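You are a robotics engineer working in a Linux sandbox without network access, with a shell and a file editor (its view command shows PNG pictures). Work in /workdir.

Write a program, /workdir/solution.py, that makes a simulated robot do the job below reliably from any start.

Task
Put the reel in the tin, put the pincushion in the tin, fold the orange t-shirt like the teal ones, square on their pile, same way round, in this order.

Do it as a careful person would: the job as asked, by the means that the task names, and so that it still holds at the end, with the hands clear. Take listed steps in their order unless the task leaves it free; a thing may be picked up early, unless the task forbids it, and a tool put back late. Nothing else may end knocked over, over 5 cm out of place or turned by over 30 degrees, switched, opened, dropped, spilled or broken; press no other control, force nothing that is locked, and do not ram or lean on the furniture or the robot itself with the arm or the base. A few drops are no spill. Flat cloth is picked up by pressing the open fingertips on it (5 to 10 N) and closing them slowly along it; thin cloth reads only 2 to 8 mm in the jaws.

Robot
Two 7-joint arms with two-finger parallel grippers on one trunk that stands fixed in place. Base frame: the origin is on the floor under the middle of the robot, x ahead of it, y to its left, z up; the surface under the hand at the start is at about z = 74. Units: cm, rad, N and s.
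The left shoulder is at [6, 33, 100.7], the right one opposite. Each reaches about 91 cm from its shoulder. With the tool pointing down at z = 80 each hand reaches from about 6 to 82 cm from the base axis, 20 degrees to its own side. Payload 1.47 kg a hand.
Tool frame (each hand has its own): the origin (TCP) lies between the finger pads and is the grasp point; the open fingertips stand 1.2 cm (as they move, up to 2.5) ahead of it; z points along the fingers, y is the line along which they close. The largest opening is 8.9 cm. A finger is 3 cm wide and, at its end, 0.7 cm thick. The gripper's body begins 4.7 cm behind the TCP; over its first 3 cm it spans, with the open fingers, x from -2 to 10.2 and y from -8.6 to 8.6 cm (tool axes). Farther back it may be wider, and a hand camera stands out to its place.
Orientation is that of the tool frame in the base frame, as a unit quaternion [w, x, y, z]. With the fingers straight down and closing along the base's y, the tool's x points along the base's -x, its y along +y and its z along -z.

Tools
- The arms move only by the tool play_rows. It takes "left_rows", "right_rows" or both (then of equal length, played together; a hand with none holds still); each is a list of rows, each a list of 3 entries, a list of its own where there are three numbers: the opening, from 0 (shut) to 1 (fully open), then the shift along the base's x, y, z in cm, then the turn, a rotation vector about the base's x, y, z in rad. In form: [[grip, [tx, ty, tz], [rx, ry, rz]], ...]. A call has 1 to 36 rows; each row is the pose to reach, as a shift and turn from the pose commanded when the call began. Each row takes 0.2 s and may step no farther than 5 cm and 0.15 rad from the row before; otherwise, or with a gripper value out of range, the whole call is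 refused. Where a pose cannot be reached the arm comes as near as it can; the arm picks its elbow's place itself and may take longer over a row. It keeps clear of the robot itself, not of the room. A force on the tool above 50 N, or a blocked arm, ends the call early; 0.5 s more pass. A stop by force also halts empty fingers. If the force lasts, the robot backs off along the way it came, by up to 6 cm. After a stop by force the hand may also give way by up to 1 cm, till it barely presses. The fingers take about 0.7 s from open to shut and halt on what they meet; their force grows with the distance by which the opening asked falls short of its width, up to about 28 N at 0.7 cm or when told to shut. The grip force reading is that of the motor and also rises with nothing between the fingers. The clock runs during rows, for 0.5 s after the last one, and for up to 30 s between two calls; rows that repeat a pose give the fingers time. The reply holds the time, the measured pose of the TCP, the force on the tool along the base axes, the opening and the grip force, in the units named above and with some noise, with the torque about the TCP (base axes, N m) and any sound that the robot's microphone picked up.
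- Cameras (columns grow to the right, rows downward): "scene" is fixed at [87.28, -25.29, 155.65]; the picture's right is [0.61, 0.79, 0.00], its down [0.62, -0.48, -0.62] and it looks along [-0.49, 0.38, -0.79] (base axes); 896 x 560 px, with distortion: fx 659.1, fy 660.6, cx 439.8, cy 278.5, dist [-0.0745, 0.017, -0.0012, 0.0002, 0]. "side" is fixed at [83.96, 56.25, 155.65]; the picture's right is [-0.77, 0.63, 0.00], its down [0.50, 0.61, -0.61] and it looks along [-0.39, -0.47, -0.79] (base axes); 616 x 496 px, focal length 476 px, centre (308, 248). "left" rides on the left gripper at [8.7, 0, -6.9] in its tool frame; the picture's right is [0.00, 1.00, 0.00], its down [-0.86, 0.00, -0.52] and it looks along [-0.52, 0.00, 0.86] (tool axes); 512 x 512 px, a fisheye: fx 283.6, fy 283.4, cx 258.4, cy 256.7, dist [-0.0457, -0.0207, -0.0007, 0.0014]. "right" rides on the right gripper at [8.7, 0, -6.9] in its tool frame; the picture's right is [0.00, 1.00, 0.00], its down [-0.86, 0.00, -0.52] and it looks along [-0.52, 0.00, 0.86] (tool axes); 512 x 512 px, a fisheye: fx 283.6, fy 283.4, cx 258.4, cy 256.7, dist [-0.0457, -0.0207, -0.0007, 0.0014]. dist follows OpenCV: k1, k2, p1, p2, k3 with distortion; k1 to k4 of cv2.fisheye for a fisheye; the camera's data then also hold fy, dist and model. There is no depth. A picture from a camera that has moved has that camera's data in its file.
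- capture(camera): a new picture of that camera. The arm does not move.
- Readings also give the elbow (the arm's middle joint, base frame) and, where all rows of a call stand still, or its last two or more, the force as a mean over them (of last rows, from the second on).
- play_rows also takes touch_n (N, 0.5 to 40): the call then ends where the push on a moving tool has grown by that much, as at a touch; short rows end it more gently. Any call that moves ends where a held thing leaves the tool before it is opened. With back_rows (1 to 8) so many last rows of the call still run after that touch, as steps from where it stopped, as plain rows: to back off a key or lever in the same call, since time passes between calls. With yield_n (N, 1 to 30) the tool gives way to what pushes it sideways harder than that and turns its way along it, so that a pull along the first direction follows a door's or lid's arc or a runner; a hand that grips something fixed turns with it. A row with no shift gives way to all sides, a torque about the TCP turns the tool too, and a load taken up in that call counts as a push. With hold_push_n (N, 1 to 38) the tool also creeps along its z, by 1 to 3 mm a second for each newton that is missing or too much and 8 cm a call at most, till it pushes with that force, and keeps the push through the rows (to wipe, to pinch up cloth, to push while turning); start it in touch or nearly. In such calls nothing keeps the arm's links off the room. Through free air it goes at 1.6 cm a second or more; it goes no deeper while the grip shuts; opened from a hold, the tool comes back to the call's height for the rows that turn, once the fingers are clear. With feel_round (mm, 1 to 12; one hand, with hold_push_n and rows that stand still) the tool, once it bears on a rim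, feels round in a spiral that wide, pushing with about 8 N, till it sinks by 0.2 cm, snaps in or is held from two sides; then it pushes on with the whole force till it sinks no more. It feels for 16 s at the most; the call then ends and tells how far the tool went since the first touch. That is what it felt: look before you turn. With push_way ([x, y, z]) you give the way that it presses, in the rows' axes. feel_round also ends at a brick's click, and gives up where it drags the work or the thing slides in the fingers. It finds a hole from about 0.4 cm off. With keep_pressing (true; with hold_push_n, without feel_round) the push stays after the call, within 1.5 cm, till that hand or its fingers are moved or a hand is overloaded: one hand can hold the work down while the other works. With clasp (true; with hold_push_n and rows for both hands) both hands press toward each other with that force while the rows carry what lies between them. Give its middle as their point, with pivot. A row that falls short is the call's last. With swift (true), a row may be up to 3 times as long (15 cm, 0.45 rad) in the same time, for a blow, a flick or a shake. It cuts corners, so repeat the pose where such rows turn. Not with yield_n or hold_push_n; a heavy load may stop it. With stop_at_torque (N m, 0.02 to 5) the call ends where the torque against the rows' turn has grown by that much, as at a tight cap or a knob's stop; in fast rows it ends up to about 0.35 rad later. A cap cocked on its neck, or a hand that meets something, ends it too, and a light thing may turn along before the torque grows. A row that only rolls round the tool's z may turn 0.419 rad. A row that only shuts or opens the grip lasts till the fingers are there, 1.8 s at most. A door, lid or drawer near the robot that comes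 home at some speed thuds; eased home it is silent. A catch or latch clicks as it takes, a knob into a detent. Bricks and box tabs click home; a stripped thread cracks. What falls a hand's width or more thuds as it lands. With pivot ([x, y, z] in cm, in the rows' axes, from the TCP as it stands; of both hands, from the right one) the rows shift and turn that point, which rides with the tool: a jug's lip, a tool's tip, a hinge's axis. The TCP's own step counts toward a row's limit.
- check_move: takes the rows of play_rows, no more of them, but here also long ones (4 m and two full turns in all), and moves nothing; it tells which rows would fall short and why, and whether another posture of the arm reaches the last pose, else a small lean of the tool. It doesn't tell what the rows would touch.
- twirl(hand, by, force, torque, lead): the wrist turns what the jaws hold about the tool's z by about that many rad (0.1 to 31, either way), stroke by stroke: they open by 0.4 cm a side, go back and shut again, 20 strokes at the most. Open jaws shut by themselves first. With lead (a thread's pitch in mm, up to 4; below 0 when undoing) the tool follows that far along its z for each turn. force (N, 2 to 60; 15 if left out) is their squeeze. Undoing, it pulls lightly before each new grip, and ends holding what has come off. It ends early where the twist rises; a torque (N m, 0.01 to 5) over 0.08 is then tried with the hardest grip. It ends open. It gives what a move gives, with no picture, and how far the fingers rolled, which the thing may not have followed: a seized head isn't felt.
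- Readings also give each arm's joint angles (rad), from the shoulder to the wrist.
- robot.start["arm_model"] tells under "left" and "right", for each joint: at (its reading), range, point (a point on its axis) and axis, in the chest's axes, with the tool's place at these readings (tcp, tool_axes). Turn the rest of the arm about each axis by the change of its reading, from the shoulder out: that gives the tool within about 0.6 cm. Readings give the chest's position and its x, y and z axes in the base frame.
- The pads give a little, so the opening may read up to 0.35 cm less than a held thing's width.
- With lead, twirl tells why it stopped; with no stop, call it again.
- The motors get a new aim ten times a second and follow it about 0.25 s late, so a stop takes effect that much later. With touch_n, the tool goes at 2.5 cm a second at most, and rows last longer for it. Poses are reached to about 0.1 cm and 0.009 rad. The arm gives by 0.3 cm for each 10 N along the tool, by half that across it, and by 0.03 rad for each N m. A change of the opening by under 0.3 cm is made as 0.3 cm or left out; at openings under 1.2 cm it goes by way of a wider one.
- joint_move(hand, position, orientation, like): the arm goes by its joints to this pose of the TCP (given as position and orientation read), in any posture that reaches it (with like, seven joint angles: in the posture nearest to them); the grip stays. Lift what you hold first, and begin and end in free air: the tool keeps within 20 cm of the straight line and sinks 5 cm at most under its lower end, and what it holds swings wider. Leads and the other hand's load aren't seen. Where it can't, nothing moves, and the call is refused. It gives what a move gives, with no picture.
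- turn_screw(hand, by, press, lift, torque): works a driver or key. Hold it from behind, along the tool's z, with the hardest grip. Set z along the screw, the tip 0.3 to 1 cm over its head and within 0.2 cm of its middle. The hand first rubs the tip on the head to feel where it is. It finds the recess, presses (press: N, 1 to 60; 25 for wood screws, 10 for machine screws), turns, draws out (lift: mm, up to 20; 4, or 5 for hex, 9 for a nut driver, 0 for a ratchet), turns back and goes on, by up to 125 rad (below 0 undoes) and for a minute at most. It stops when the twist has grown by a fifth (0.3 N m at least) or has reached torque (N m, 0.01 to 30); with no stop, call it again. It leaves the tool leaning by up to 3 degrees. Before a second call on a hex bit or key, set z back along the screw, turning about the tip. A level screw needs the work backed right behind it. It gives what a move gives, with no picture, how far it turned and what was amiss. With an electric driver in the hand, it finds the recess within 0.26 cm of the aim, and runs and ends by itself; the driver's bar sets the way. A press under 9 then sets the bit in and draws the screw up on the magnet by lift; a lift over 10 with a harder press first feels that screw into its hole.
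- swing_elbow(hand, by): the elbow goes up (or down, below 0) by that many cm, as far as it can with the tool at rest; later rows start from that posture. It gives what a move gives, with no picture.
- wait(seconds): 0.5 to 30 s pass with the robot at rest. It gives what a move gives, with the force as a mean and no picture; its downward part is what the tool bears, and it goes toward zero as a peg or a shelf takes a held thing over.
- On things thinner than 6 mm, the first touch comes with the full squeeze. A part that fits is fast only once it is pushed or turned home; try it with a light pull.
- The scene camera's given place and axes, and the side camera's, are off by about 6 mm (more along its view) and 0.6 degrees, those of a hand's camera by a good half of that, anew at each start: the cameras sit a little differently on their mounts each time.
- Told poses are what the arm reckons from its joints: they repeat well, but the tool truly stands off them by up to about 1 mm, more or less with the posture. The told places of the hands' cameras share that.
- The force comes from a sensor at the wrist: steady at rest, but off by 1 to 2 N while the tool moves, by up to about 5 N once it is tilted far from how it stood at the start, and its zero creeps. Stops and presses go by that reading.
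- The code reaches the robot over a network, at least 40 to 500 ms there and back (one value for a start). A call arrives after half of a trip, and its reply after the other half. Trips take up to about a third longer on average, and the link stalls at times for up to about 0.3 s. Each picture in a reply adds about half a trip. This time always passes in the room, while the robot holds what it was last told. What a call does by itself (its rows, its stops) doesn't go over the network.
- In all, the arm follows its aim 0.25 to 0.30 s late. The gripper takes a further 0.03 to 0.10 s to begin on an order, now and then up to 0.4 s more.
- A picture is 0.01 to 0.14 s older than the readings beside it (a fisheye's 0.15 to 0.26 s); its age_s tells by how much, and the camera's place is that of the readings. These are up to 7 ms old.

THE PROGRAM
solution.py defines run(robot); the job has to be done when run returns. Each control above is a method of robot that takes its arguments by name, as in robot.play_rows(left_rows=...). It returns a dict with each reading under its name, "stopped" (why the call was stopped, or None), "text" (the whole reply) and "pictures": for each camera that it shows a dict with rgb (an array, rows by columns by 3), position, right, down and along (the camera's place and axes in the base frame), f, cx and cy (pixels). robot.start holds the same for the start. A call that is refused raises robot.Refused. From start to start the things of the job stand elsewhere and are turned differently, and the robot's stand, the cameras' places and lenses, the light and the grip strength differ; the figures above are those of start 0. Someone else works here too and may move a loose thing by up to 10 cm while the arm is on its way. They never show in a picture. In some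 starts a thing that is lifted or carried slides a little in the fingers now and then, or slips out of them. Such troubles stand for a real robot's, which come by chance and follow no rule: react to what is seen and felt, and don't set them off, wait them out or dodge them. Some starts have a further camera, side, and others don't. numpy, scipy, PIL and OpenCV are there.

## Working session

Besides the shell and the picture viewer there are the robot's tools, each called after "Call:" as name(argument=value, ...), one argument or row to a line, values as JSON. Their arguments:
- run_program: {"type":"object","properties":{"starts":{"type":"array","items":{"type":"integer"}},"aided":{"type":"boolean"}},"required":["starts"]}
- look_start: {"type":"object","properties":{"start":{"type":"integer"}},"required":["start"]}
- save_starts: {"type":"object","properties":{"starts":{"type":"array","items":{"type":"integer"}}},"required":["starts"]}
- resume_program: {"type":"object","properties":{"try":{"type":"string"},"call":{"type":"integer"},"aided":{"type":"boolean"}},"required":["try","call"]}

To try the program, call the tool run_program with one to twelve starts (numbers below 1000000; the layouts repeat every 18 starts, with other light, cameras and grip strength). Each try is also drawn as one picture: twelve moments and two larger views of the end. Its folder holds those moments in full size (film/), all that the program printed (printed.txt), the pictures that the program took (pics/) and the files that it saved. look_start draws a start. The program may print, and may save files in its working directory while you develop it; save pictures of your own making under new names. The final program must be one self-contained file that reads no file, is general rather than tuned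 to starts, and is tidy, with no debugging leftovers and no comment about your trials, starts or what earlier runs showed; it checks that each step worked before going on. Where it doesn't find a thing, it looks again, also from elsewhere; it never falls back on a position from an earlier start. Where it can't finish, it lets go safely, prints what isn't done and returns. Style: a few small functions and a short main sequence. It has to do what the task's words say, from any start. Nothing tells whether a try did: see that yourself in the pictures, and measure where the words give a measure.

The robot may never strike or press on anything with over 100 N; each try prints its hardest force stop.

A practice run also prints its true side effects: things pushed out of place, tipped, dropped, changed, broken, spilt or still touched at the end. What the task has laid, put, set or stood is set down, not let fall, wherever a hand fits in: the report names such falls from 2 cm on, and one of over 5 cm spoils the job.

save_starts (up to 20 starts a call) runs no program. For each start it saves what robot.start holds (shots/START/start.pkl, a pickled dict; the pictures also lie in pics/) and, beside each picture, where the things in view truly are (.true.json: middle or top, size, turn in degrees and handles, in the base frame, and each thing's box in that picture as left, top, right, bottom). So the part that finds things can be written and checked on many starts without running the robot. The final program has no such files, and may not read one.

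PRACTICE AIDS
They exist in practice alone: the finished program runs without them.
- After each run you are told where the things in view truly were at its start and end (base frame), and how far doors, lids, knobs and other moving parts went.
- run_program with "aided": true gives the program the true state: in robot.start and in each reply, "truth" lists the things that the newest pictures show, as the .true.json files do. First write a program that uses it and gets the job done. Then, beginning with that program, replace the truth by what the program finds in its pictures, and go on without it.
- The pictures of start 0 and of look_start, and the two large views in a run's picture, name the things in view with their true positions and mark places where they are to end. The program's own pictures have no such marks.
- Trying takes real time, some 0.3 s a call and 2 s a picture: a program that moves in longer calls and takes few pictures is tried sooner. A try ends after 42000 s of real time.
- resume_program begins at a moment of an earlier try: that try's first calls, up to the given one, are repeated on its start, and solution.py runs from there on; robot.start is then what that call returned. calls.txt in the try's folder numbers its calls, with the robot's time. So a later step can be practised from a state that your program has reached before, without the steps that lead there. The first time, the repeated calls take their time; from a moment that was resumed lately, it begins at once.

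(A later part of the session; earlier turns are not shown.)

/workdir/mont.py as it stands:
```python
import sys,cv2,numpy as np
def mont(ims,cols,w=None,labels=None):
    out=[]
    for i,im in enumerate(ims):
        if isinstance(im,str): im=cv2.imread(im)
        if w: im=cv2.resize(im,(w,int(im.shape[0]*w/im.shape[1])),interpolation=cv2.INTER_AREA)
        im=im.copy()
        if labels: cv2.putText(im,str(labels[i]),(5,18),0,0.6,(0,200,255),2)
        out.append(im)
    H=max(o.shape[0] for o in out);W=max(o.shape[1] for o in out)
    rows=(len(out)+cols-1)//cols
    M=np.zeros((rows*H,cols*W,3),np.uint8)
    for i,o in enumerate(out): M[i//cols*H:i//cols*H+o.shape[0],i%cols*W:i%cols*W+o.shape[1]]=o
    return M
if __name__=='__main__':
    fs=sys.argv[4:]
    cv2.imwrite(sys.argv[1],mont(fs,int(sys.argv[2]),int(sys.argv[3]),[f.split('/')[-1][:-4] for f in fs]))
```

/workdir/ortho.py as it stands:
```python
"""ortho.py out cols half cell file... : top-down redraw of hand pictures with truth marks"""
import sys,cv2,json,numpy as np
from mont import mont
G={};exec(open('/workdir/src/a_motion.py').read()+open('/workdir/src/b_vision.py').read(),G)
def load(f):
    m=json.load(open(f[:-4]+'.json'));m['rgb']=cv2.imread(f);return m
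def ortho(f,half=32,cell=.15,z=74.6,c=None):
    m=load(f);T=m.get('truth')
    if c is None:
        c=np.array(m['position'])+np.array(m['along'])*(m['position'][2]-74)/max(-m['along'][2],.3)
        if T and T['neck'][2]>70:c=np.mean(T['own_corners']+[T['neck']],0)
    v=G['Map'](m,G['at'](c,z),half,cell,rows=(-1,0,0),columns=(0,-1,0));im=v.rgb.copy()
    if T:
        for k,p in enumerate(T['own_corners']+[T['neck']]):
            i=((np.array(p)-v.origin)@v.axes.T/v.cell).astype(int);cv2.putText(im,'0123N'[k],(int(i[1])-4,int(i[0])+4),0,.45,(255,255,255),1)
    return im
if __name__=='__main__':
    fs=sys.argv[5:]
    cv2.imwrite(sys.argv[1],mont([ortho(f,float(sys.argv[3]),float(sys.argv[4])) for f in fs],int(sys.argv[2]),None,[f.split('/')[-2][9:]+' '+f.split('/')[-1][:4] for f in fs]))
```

View /workdir/view/m.png

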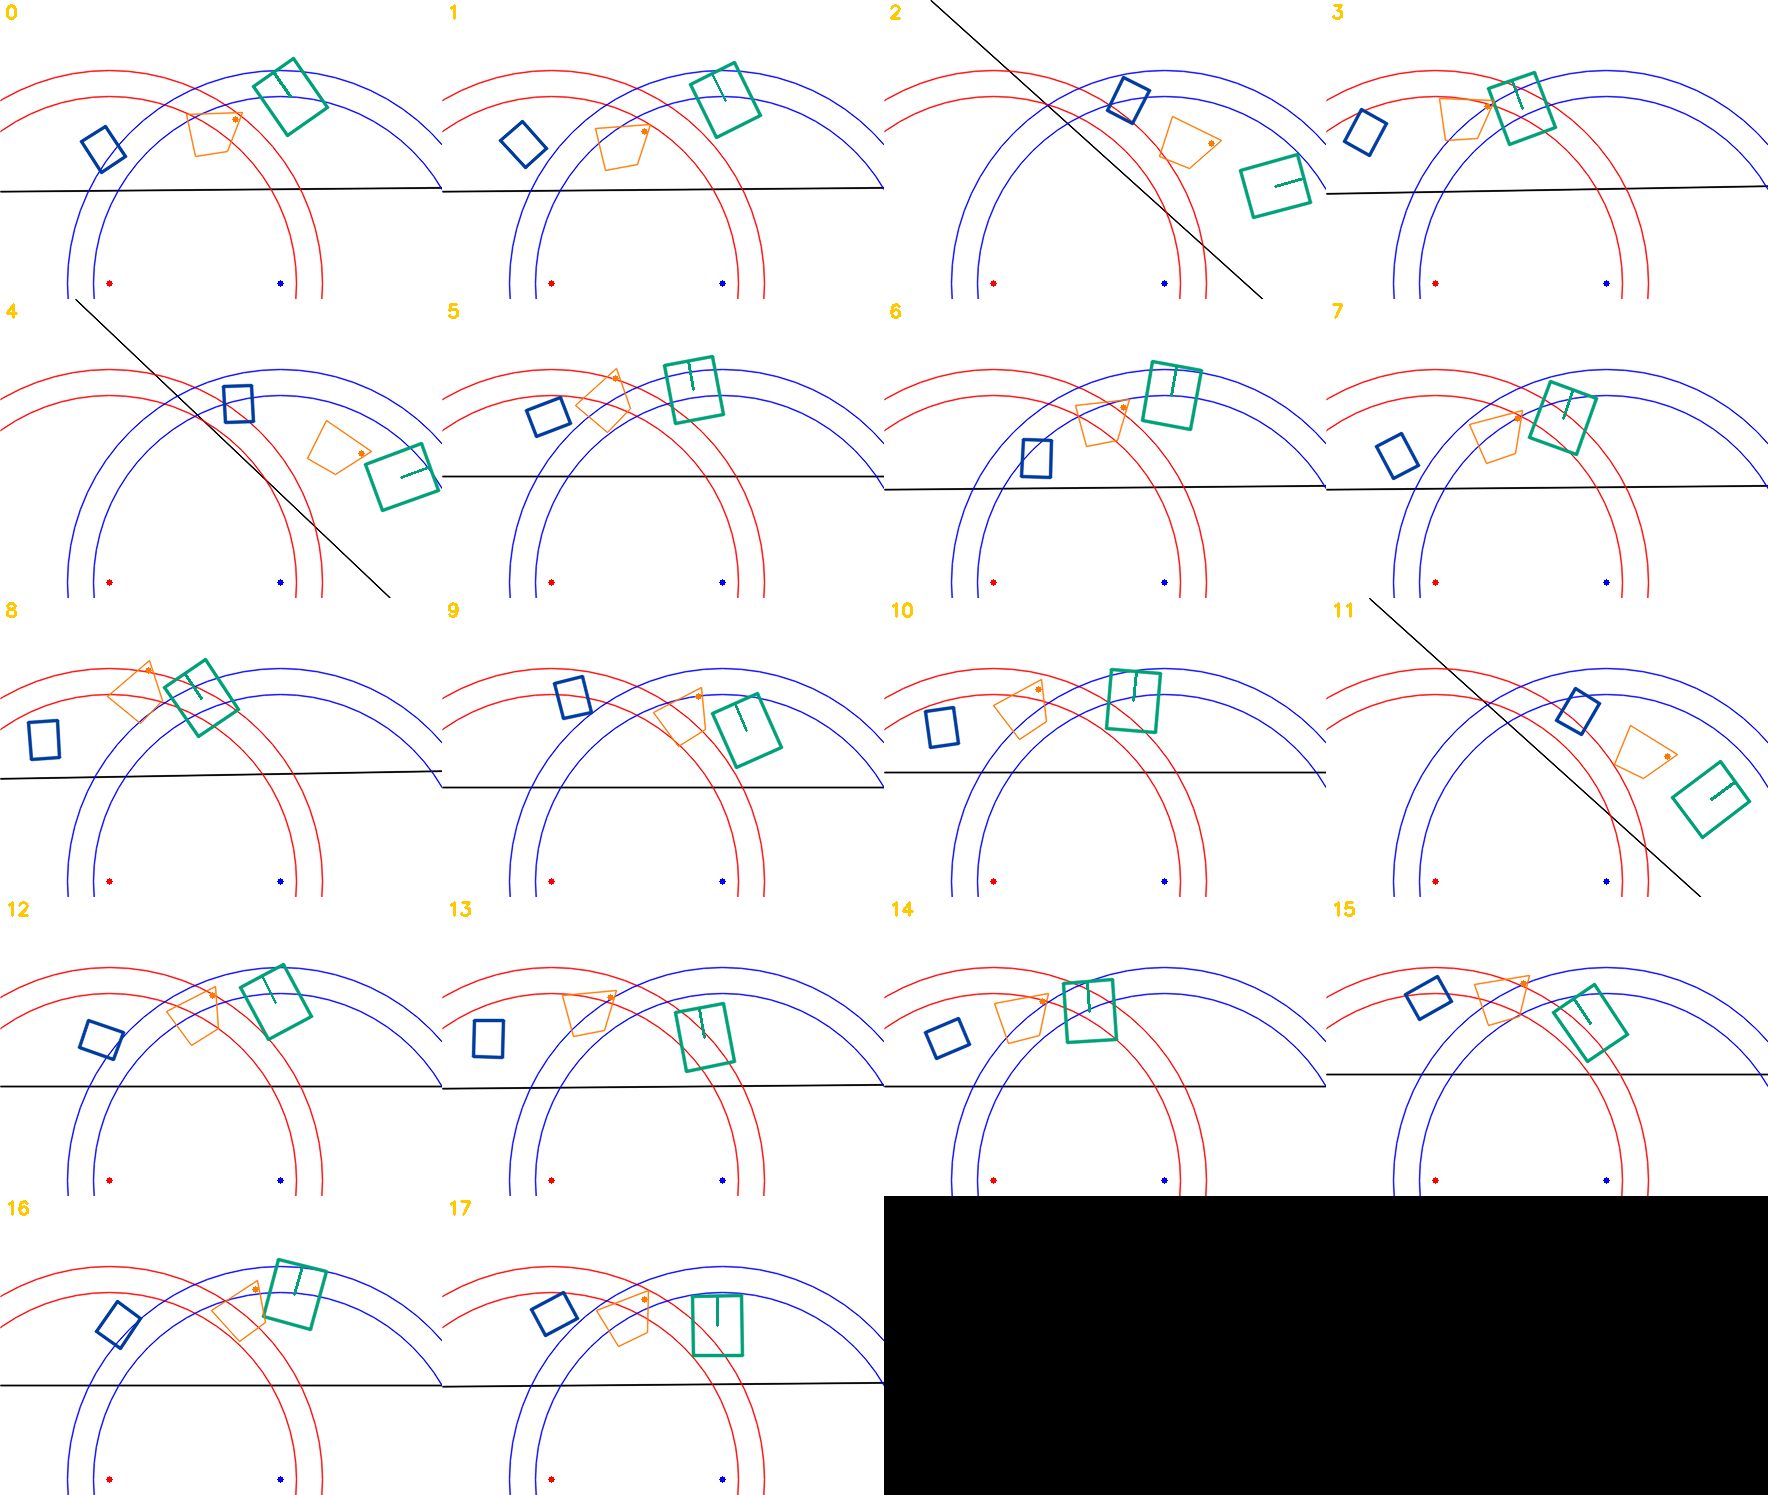

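```bash
cd /workdir; python3 - <<'E'
import cv2,json,numpy as np,glob
from mont import mont
import ortho
G=ortho.G
ims=[];lab=[]
def crop(f,c,r=95):
    m=ortho.load(f);u,v,_=G['project'](m,np.array([c],float));u,v=int(u[0]),int(v[0])
    im=cv2.copyMakeBorder(m['rgb'],200,200,200,200,0)[v+200-r:v+200+r,u+200-int(r*1.3):u+200+int(r*1.3)]
    ims.append(cv2.resize(im,(520,400),interpolation=cv2.INTER_CUBIC));lab.append(f[9:-4])
for s,ns in ((0,(67,69,74)),(9,(69,74,78)),(1,(74,81,89))):
    for n in ns: crop(f'runs/007_start{s}/c{n:03d}_scene.png',[52,0,76],120)
cv2.imwrite('view/a.png',mont(ims,3,None,lab))
E
grep -v TEXT runs/007_start9/log.txt | tail -14 | sed -E 's/ e=[^]]*\]//g' | cut -c1-160
```

```text
#76 play_ 4 ['pinch:794', 'side_fold:861'] t=134.6 r=1810 R[47.2,-16.0,76.7] F[0.3,1.2,7.7] o=0.24
#77 play_ 13 ['side_fold:868', 'job:904'] t=139.2 r=1936 R[51.4,-3.1,86.7] F[-0.3,-0.6,-0.7] o=4.03
#78 pic c078_scene ['T:844', 'job:904'] [[[41.2, -16.3, 61.4], [40.2, 12.2, 60.8], [57.3, 22.3, 75.2], [56.6, -18.4, 74.7]], [63.1, 0.1, 74.2], 0.5, 78.4]
sleeve 29.847194258488603 28.22295086660209
#79 play_ 24 ['pinch:793', 'side_fold:861'] t=145.3 r=1954 L[60.7,22.8,82.4] F[0.0,-0.1,0.3] o=4.38 R[37.1,-43.9,120.1] F[0.6,-0.4,0.1] o=8.89
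#80 play_ 4 ['pinch:794', 'side_fold:861'] t=147.7 r=1991 L[60.7,22.7,76.7] F[-0.7,-1.6,6.6] o=0.0
PINCH MISSED
#81 play_ 1 ['side_fold:862', 'job:904'] t=149.3 r=2026 L[60.6,22.8,80.4] F[-0.1,0.0,0.0] o=4.41
#82 play_ 1 ['pinch:793', 'side_fold:861'] t=150.4 r=2028 L[60.2,21.7,82.2] F[0.0,-0.3,0.2] o=4.41
#83 play_ 7 ['pinch:794', 'side_fold:861'] t=154.5 r=2121 L[60.5,21.2,76.9] F[-0.6,-2.5,11.2] o=0.28
#84 play_ 19 ['side_fold:868', 'job:904'] t=159.6 r=2231 L[47.6,-13.7,86.5] F[-0.4,-0.1,-0.3] o=3.95
#85 pic c085_scene ['T:844', 'job:904'] [[[43.7, -32.6, 0.3], [39.0, -10.8, 0.2], [34.1, -3.1, 0.4], [47.8, -12.3, 0.1]], [39.3, 6.9, 3.6], 0.29, 5.0]
#86 play_ 23 ['look_at_shirt:782', 'job:905'] t=165.5 r=2264 L[36.9,36.0,120.0] F[-0.3,-0.3,0.2] o=8.89 R[43.0,-6.1,109.9] F[0.4,-0.1,0.4] o=8.89
#87 pic c087_right ['look_at_shirt:782', 'job:905'] [[[43.7, -32.6, 0.3], [39.0, -10.8, 0.2], [34.1, -3.1, 0.4], [47.8, -12.3, 0.1]], [39.3, 6.9, 3.7], 0.29, 4.
```

View /workdir/view/a.png

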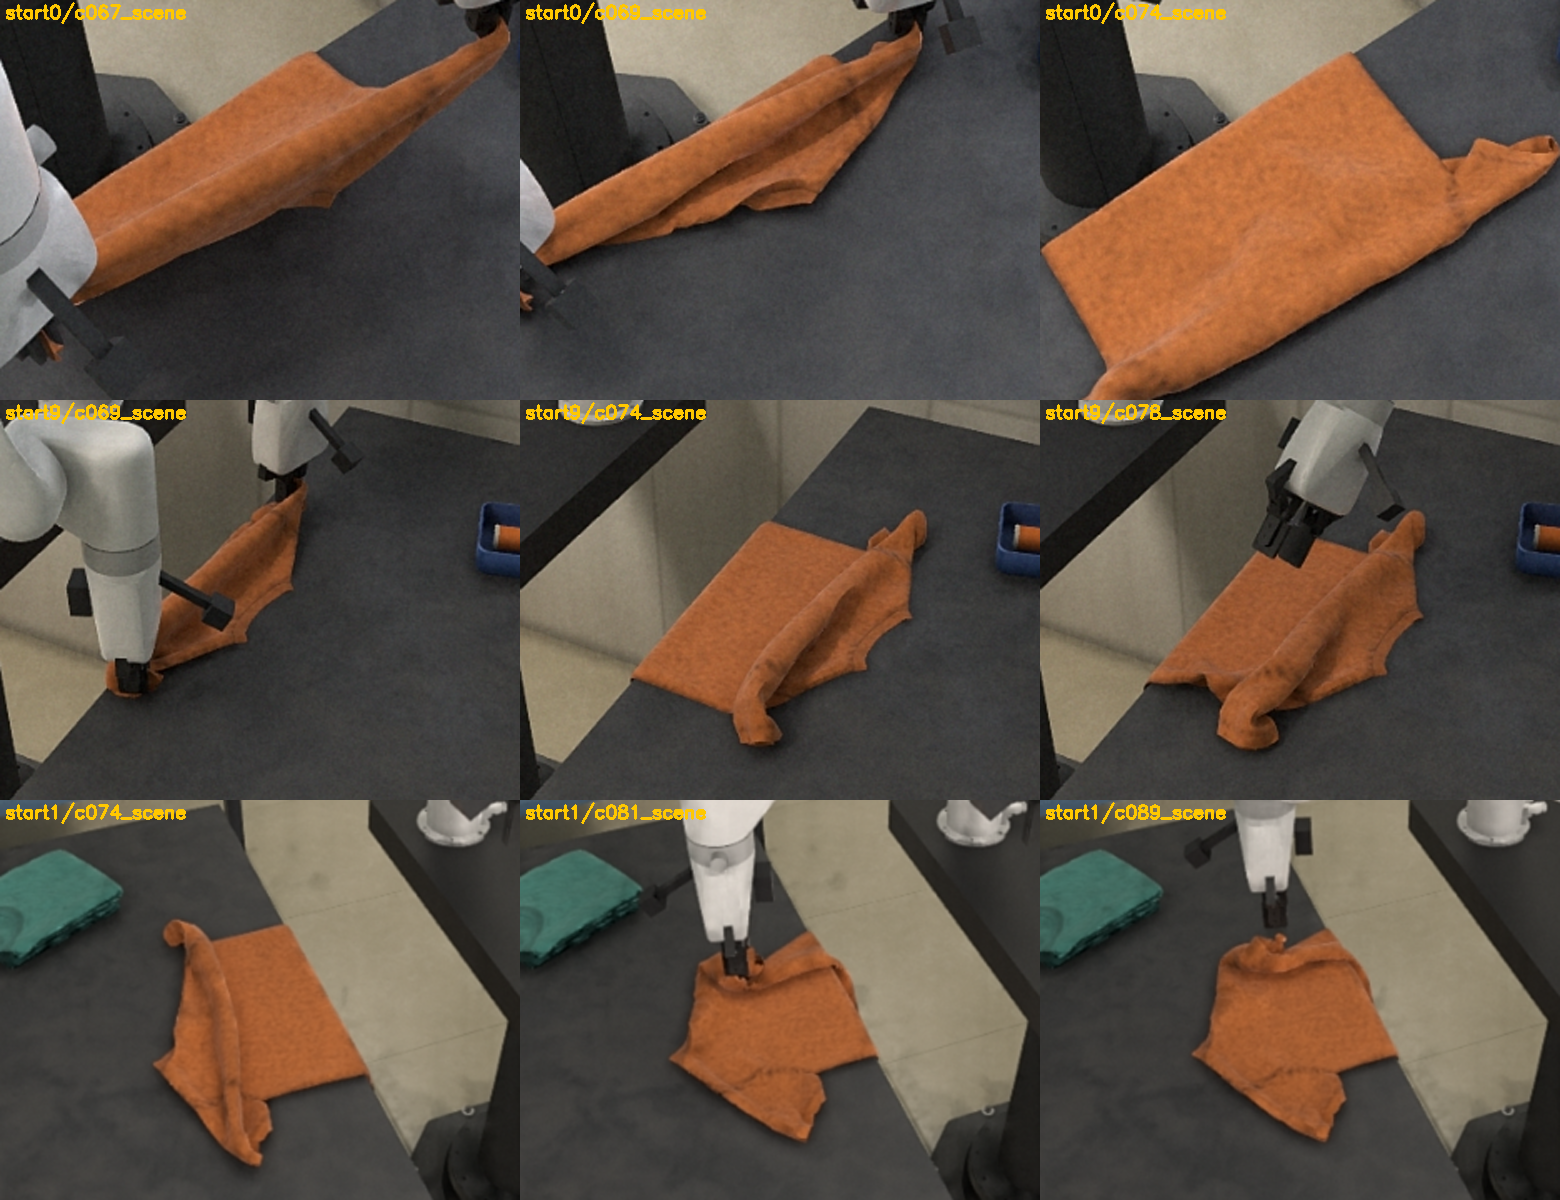

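```bash
cd /workdir
grep set_down runs/007_start6/log.txt | awk 'NR%5==3' | cut -c1-110; grep -h "^variant" runs/006_start*/log.txt | tr '\n' ' '; ls -d runs/006_*| tr '\n' ' '; for s in 0 1 12 14 16 17 2 4 5 6 7 9; do grep " pic " runs/006_start$s/log.txt | awk '{print $3,$4,$5}' | tail -5 | tr '\n' ' ' | cut -c1-250; echo; done
```

```text
#21 play_ 4 ['set_down:580', 'put_in_tin:624'] t=39.5 r=98 L[51.1,16.7,77.2] F[0.4,0.0,-0.1] o=2.55 e=29 q=[0.
#44 play_ 4 ['set_down:580', 'put_in_tin:624'] t=75.4 r=187 R[56.3,16.5,77.2] F[-0.2,0.2,0.5] o=4.14 e=-14 q=[
variant A0 variant A9 variant D9 variant A9 variant B0 variant A0 variant A9 variant A0 variant A9 variant A9 variant B9 variant C9 runs/006_start0 runs/006_start1 runs/006_start12 runs/006_start14 runs/006_start16 runs/006_start17 runs/006_start2 runs/006_start4 runs/006_start5 runs/006_start6 runs/006_start7 runs/006_start9 c068_left ['run:756'] [[[63.5, c069_right ['run:756'] [[[63.5, c071_scene ['run:764'] [[[76.5, c074_left ['run:767'] [[[76.3, c075_scene ['run:767'] [[[76.3, 

c068_left ['run:756'] [[[60.0, c069_right ['run:756'] [[[59.6, c071_scene ['run:764'] [[[63.4, c075_left ['run:767'] [[[66.4, c076_scene ['run:767'] [[[66.4, 

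c068_left ['run:756'] [[[61.5, c069_right ['run:756'] [[[61.0, c072_scene ['run:764'] [[[65.3, c076_left ['run:767'] [[[68.4, c077_scene ['run:767'] [[[68.4, 

c068_left ['run:756'] [[[64.3, c069_right ['run:756'] [[[64.0, c071_scene ['run:764'] [[[65.6, c075_left ['run:767'] [[[62.5, c076_scene ['run:767'] [[[62.5, 

c080_scene ['run:777'] [[[44.2, c085_scene ['run:777'] [[[40.9, c091_scene ['run:777'] [[[40.5, c097_scene ['run:777'] [[[40.6, c101_left ['run:778'] [[[40.6, 

c067_left ['run:756'] [[[59.6, c068_right ['run:756'] [[[59.5, c070_scene ['run:764'] [[[69.5, c073_left ['run:767'] [[[67.6, c074_scene ['run:767'] [[[67.6, 

c068_left ['run:756'] [[[70.6, c069_right ['run:756'] [[[70.6, c071_scene ['run:764'] [[[70.7, c075_right ['run:767'] [[[74.6, c076_scene ['run:767'] [[[74.6, 

c080_left ['run:756'] [[[67.7, c081_right ['run:756'] [[[67.6, c083_scene ['run:764'] [[[68.4, c087_right ['run:767'] [[[67.7, c088_scene ['run:767'] [[[67.7, 

c068_left ['run:756'] [[[66.9, c069_right ['run:756'] [[[66.9, c071_scene ['run:764'] [[[68.9, c075_left ['run:767'] [[[70.8, c076_scene ['run:767'] [[[70.8, 

c068_left ['run:756'] [[[65.8, c069_right ['run:756'] [[[66.8, c071_scene ['run:764'] [[[70.1, c075_right ['run:767'] [[[70.0, c076_scene ['run:767'] [[[70.0, 

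c070_left ['run:756'] [[[64.9, c071_right ['run:756'] [[[64.9, c073_scene ['run:764'] [[[63.6, c077_left ['run:767'] [[[66.6, c078_scene ['run:767'] [[[66.6, 

c068_left ['run:756'] [[[60.7, c069_right ['run:756'] [[[61.2, c072_scene ['run:764'] [[[67.8, c075_left ['run:767'] [[[68.2, c076_scene ['run:767'] [[[68.2, 
```

```bash
cd /workdir; fs=""; for s in 0 1 12 14 16 17 2 4 5 6 7 9; do f=$(grep -E " pic c[0-9]+_(left|right).*run:767" runs/006_start$s/log.txt | head -1 | awk '{print $3}'); fs="$fs runs/006_start$s/$f.png"; done; python3 ortho.py view/a.png 4 30 .16 $fs
```

```text
(no output)
```

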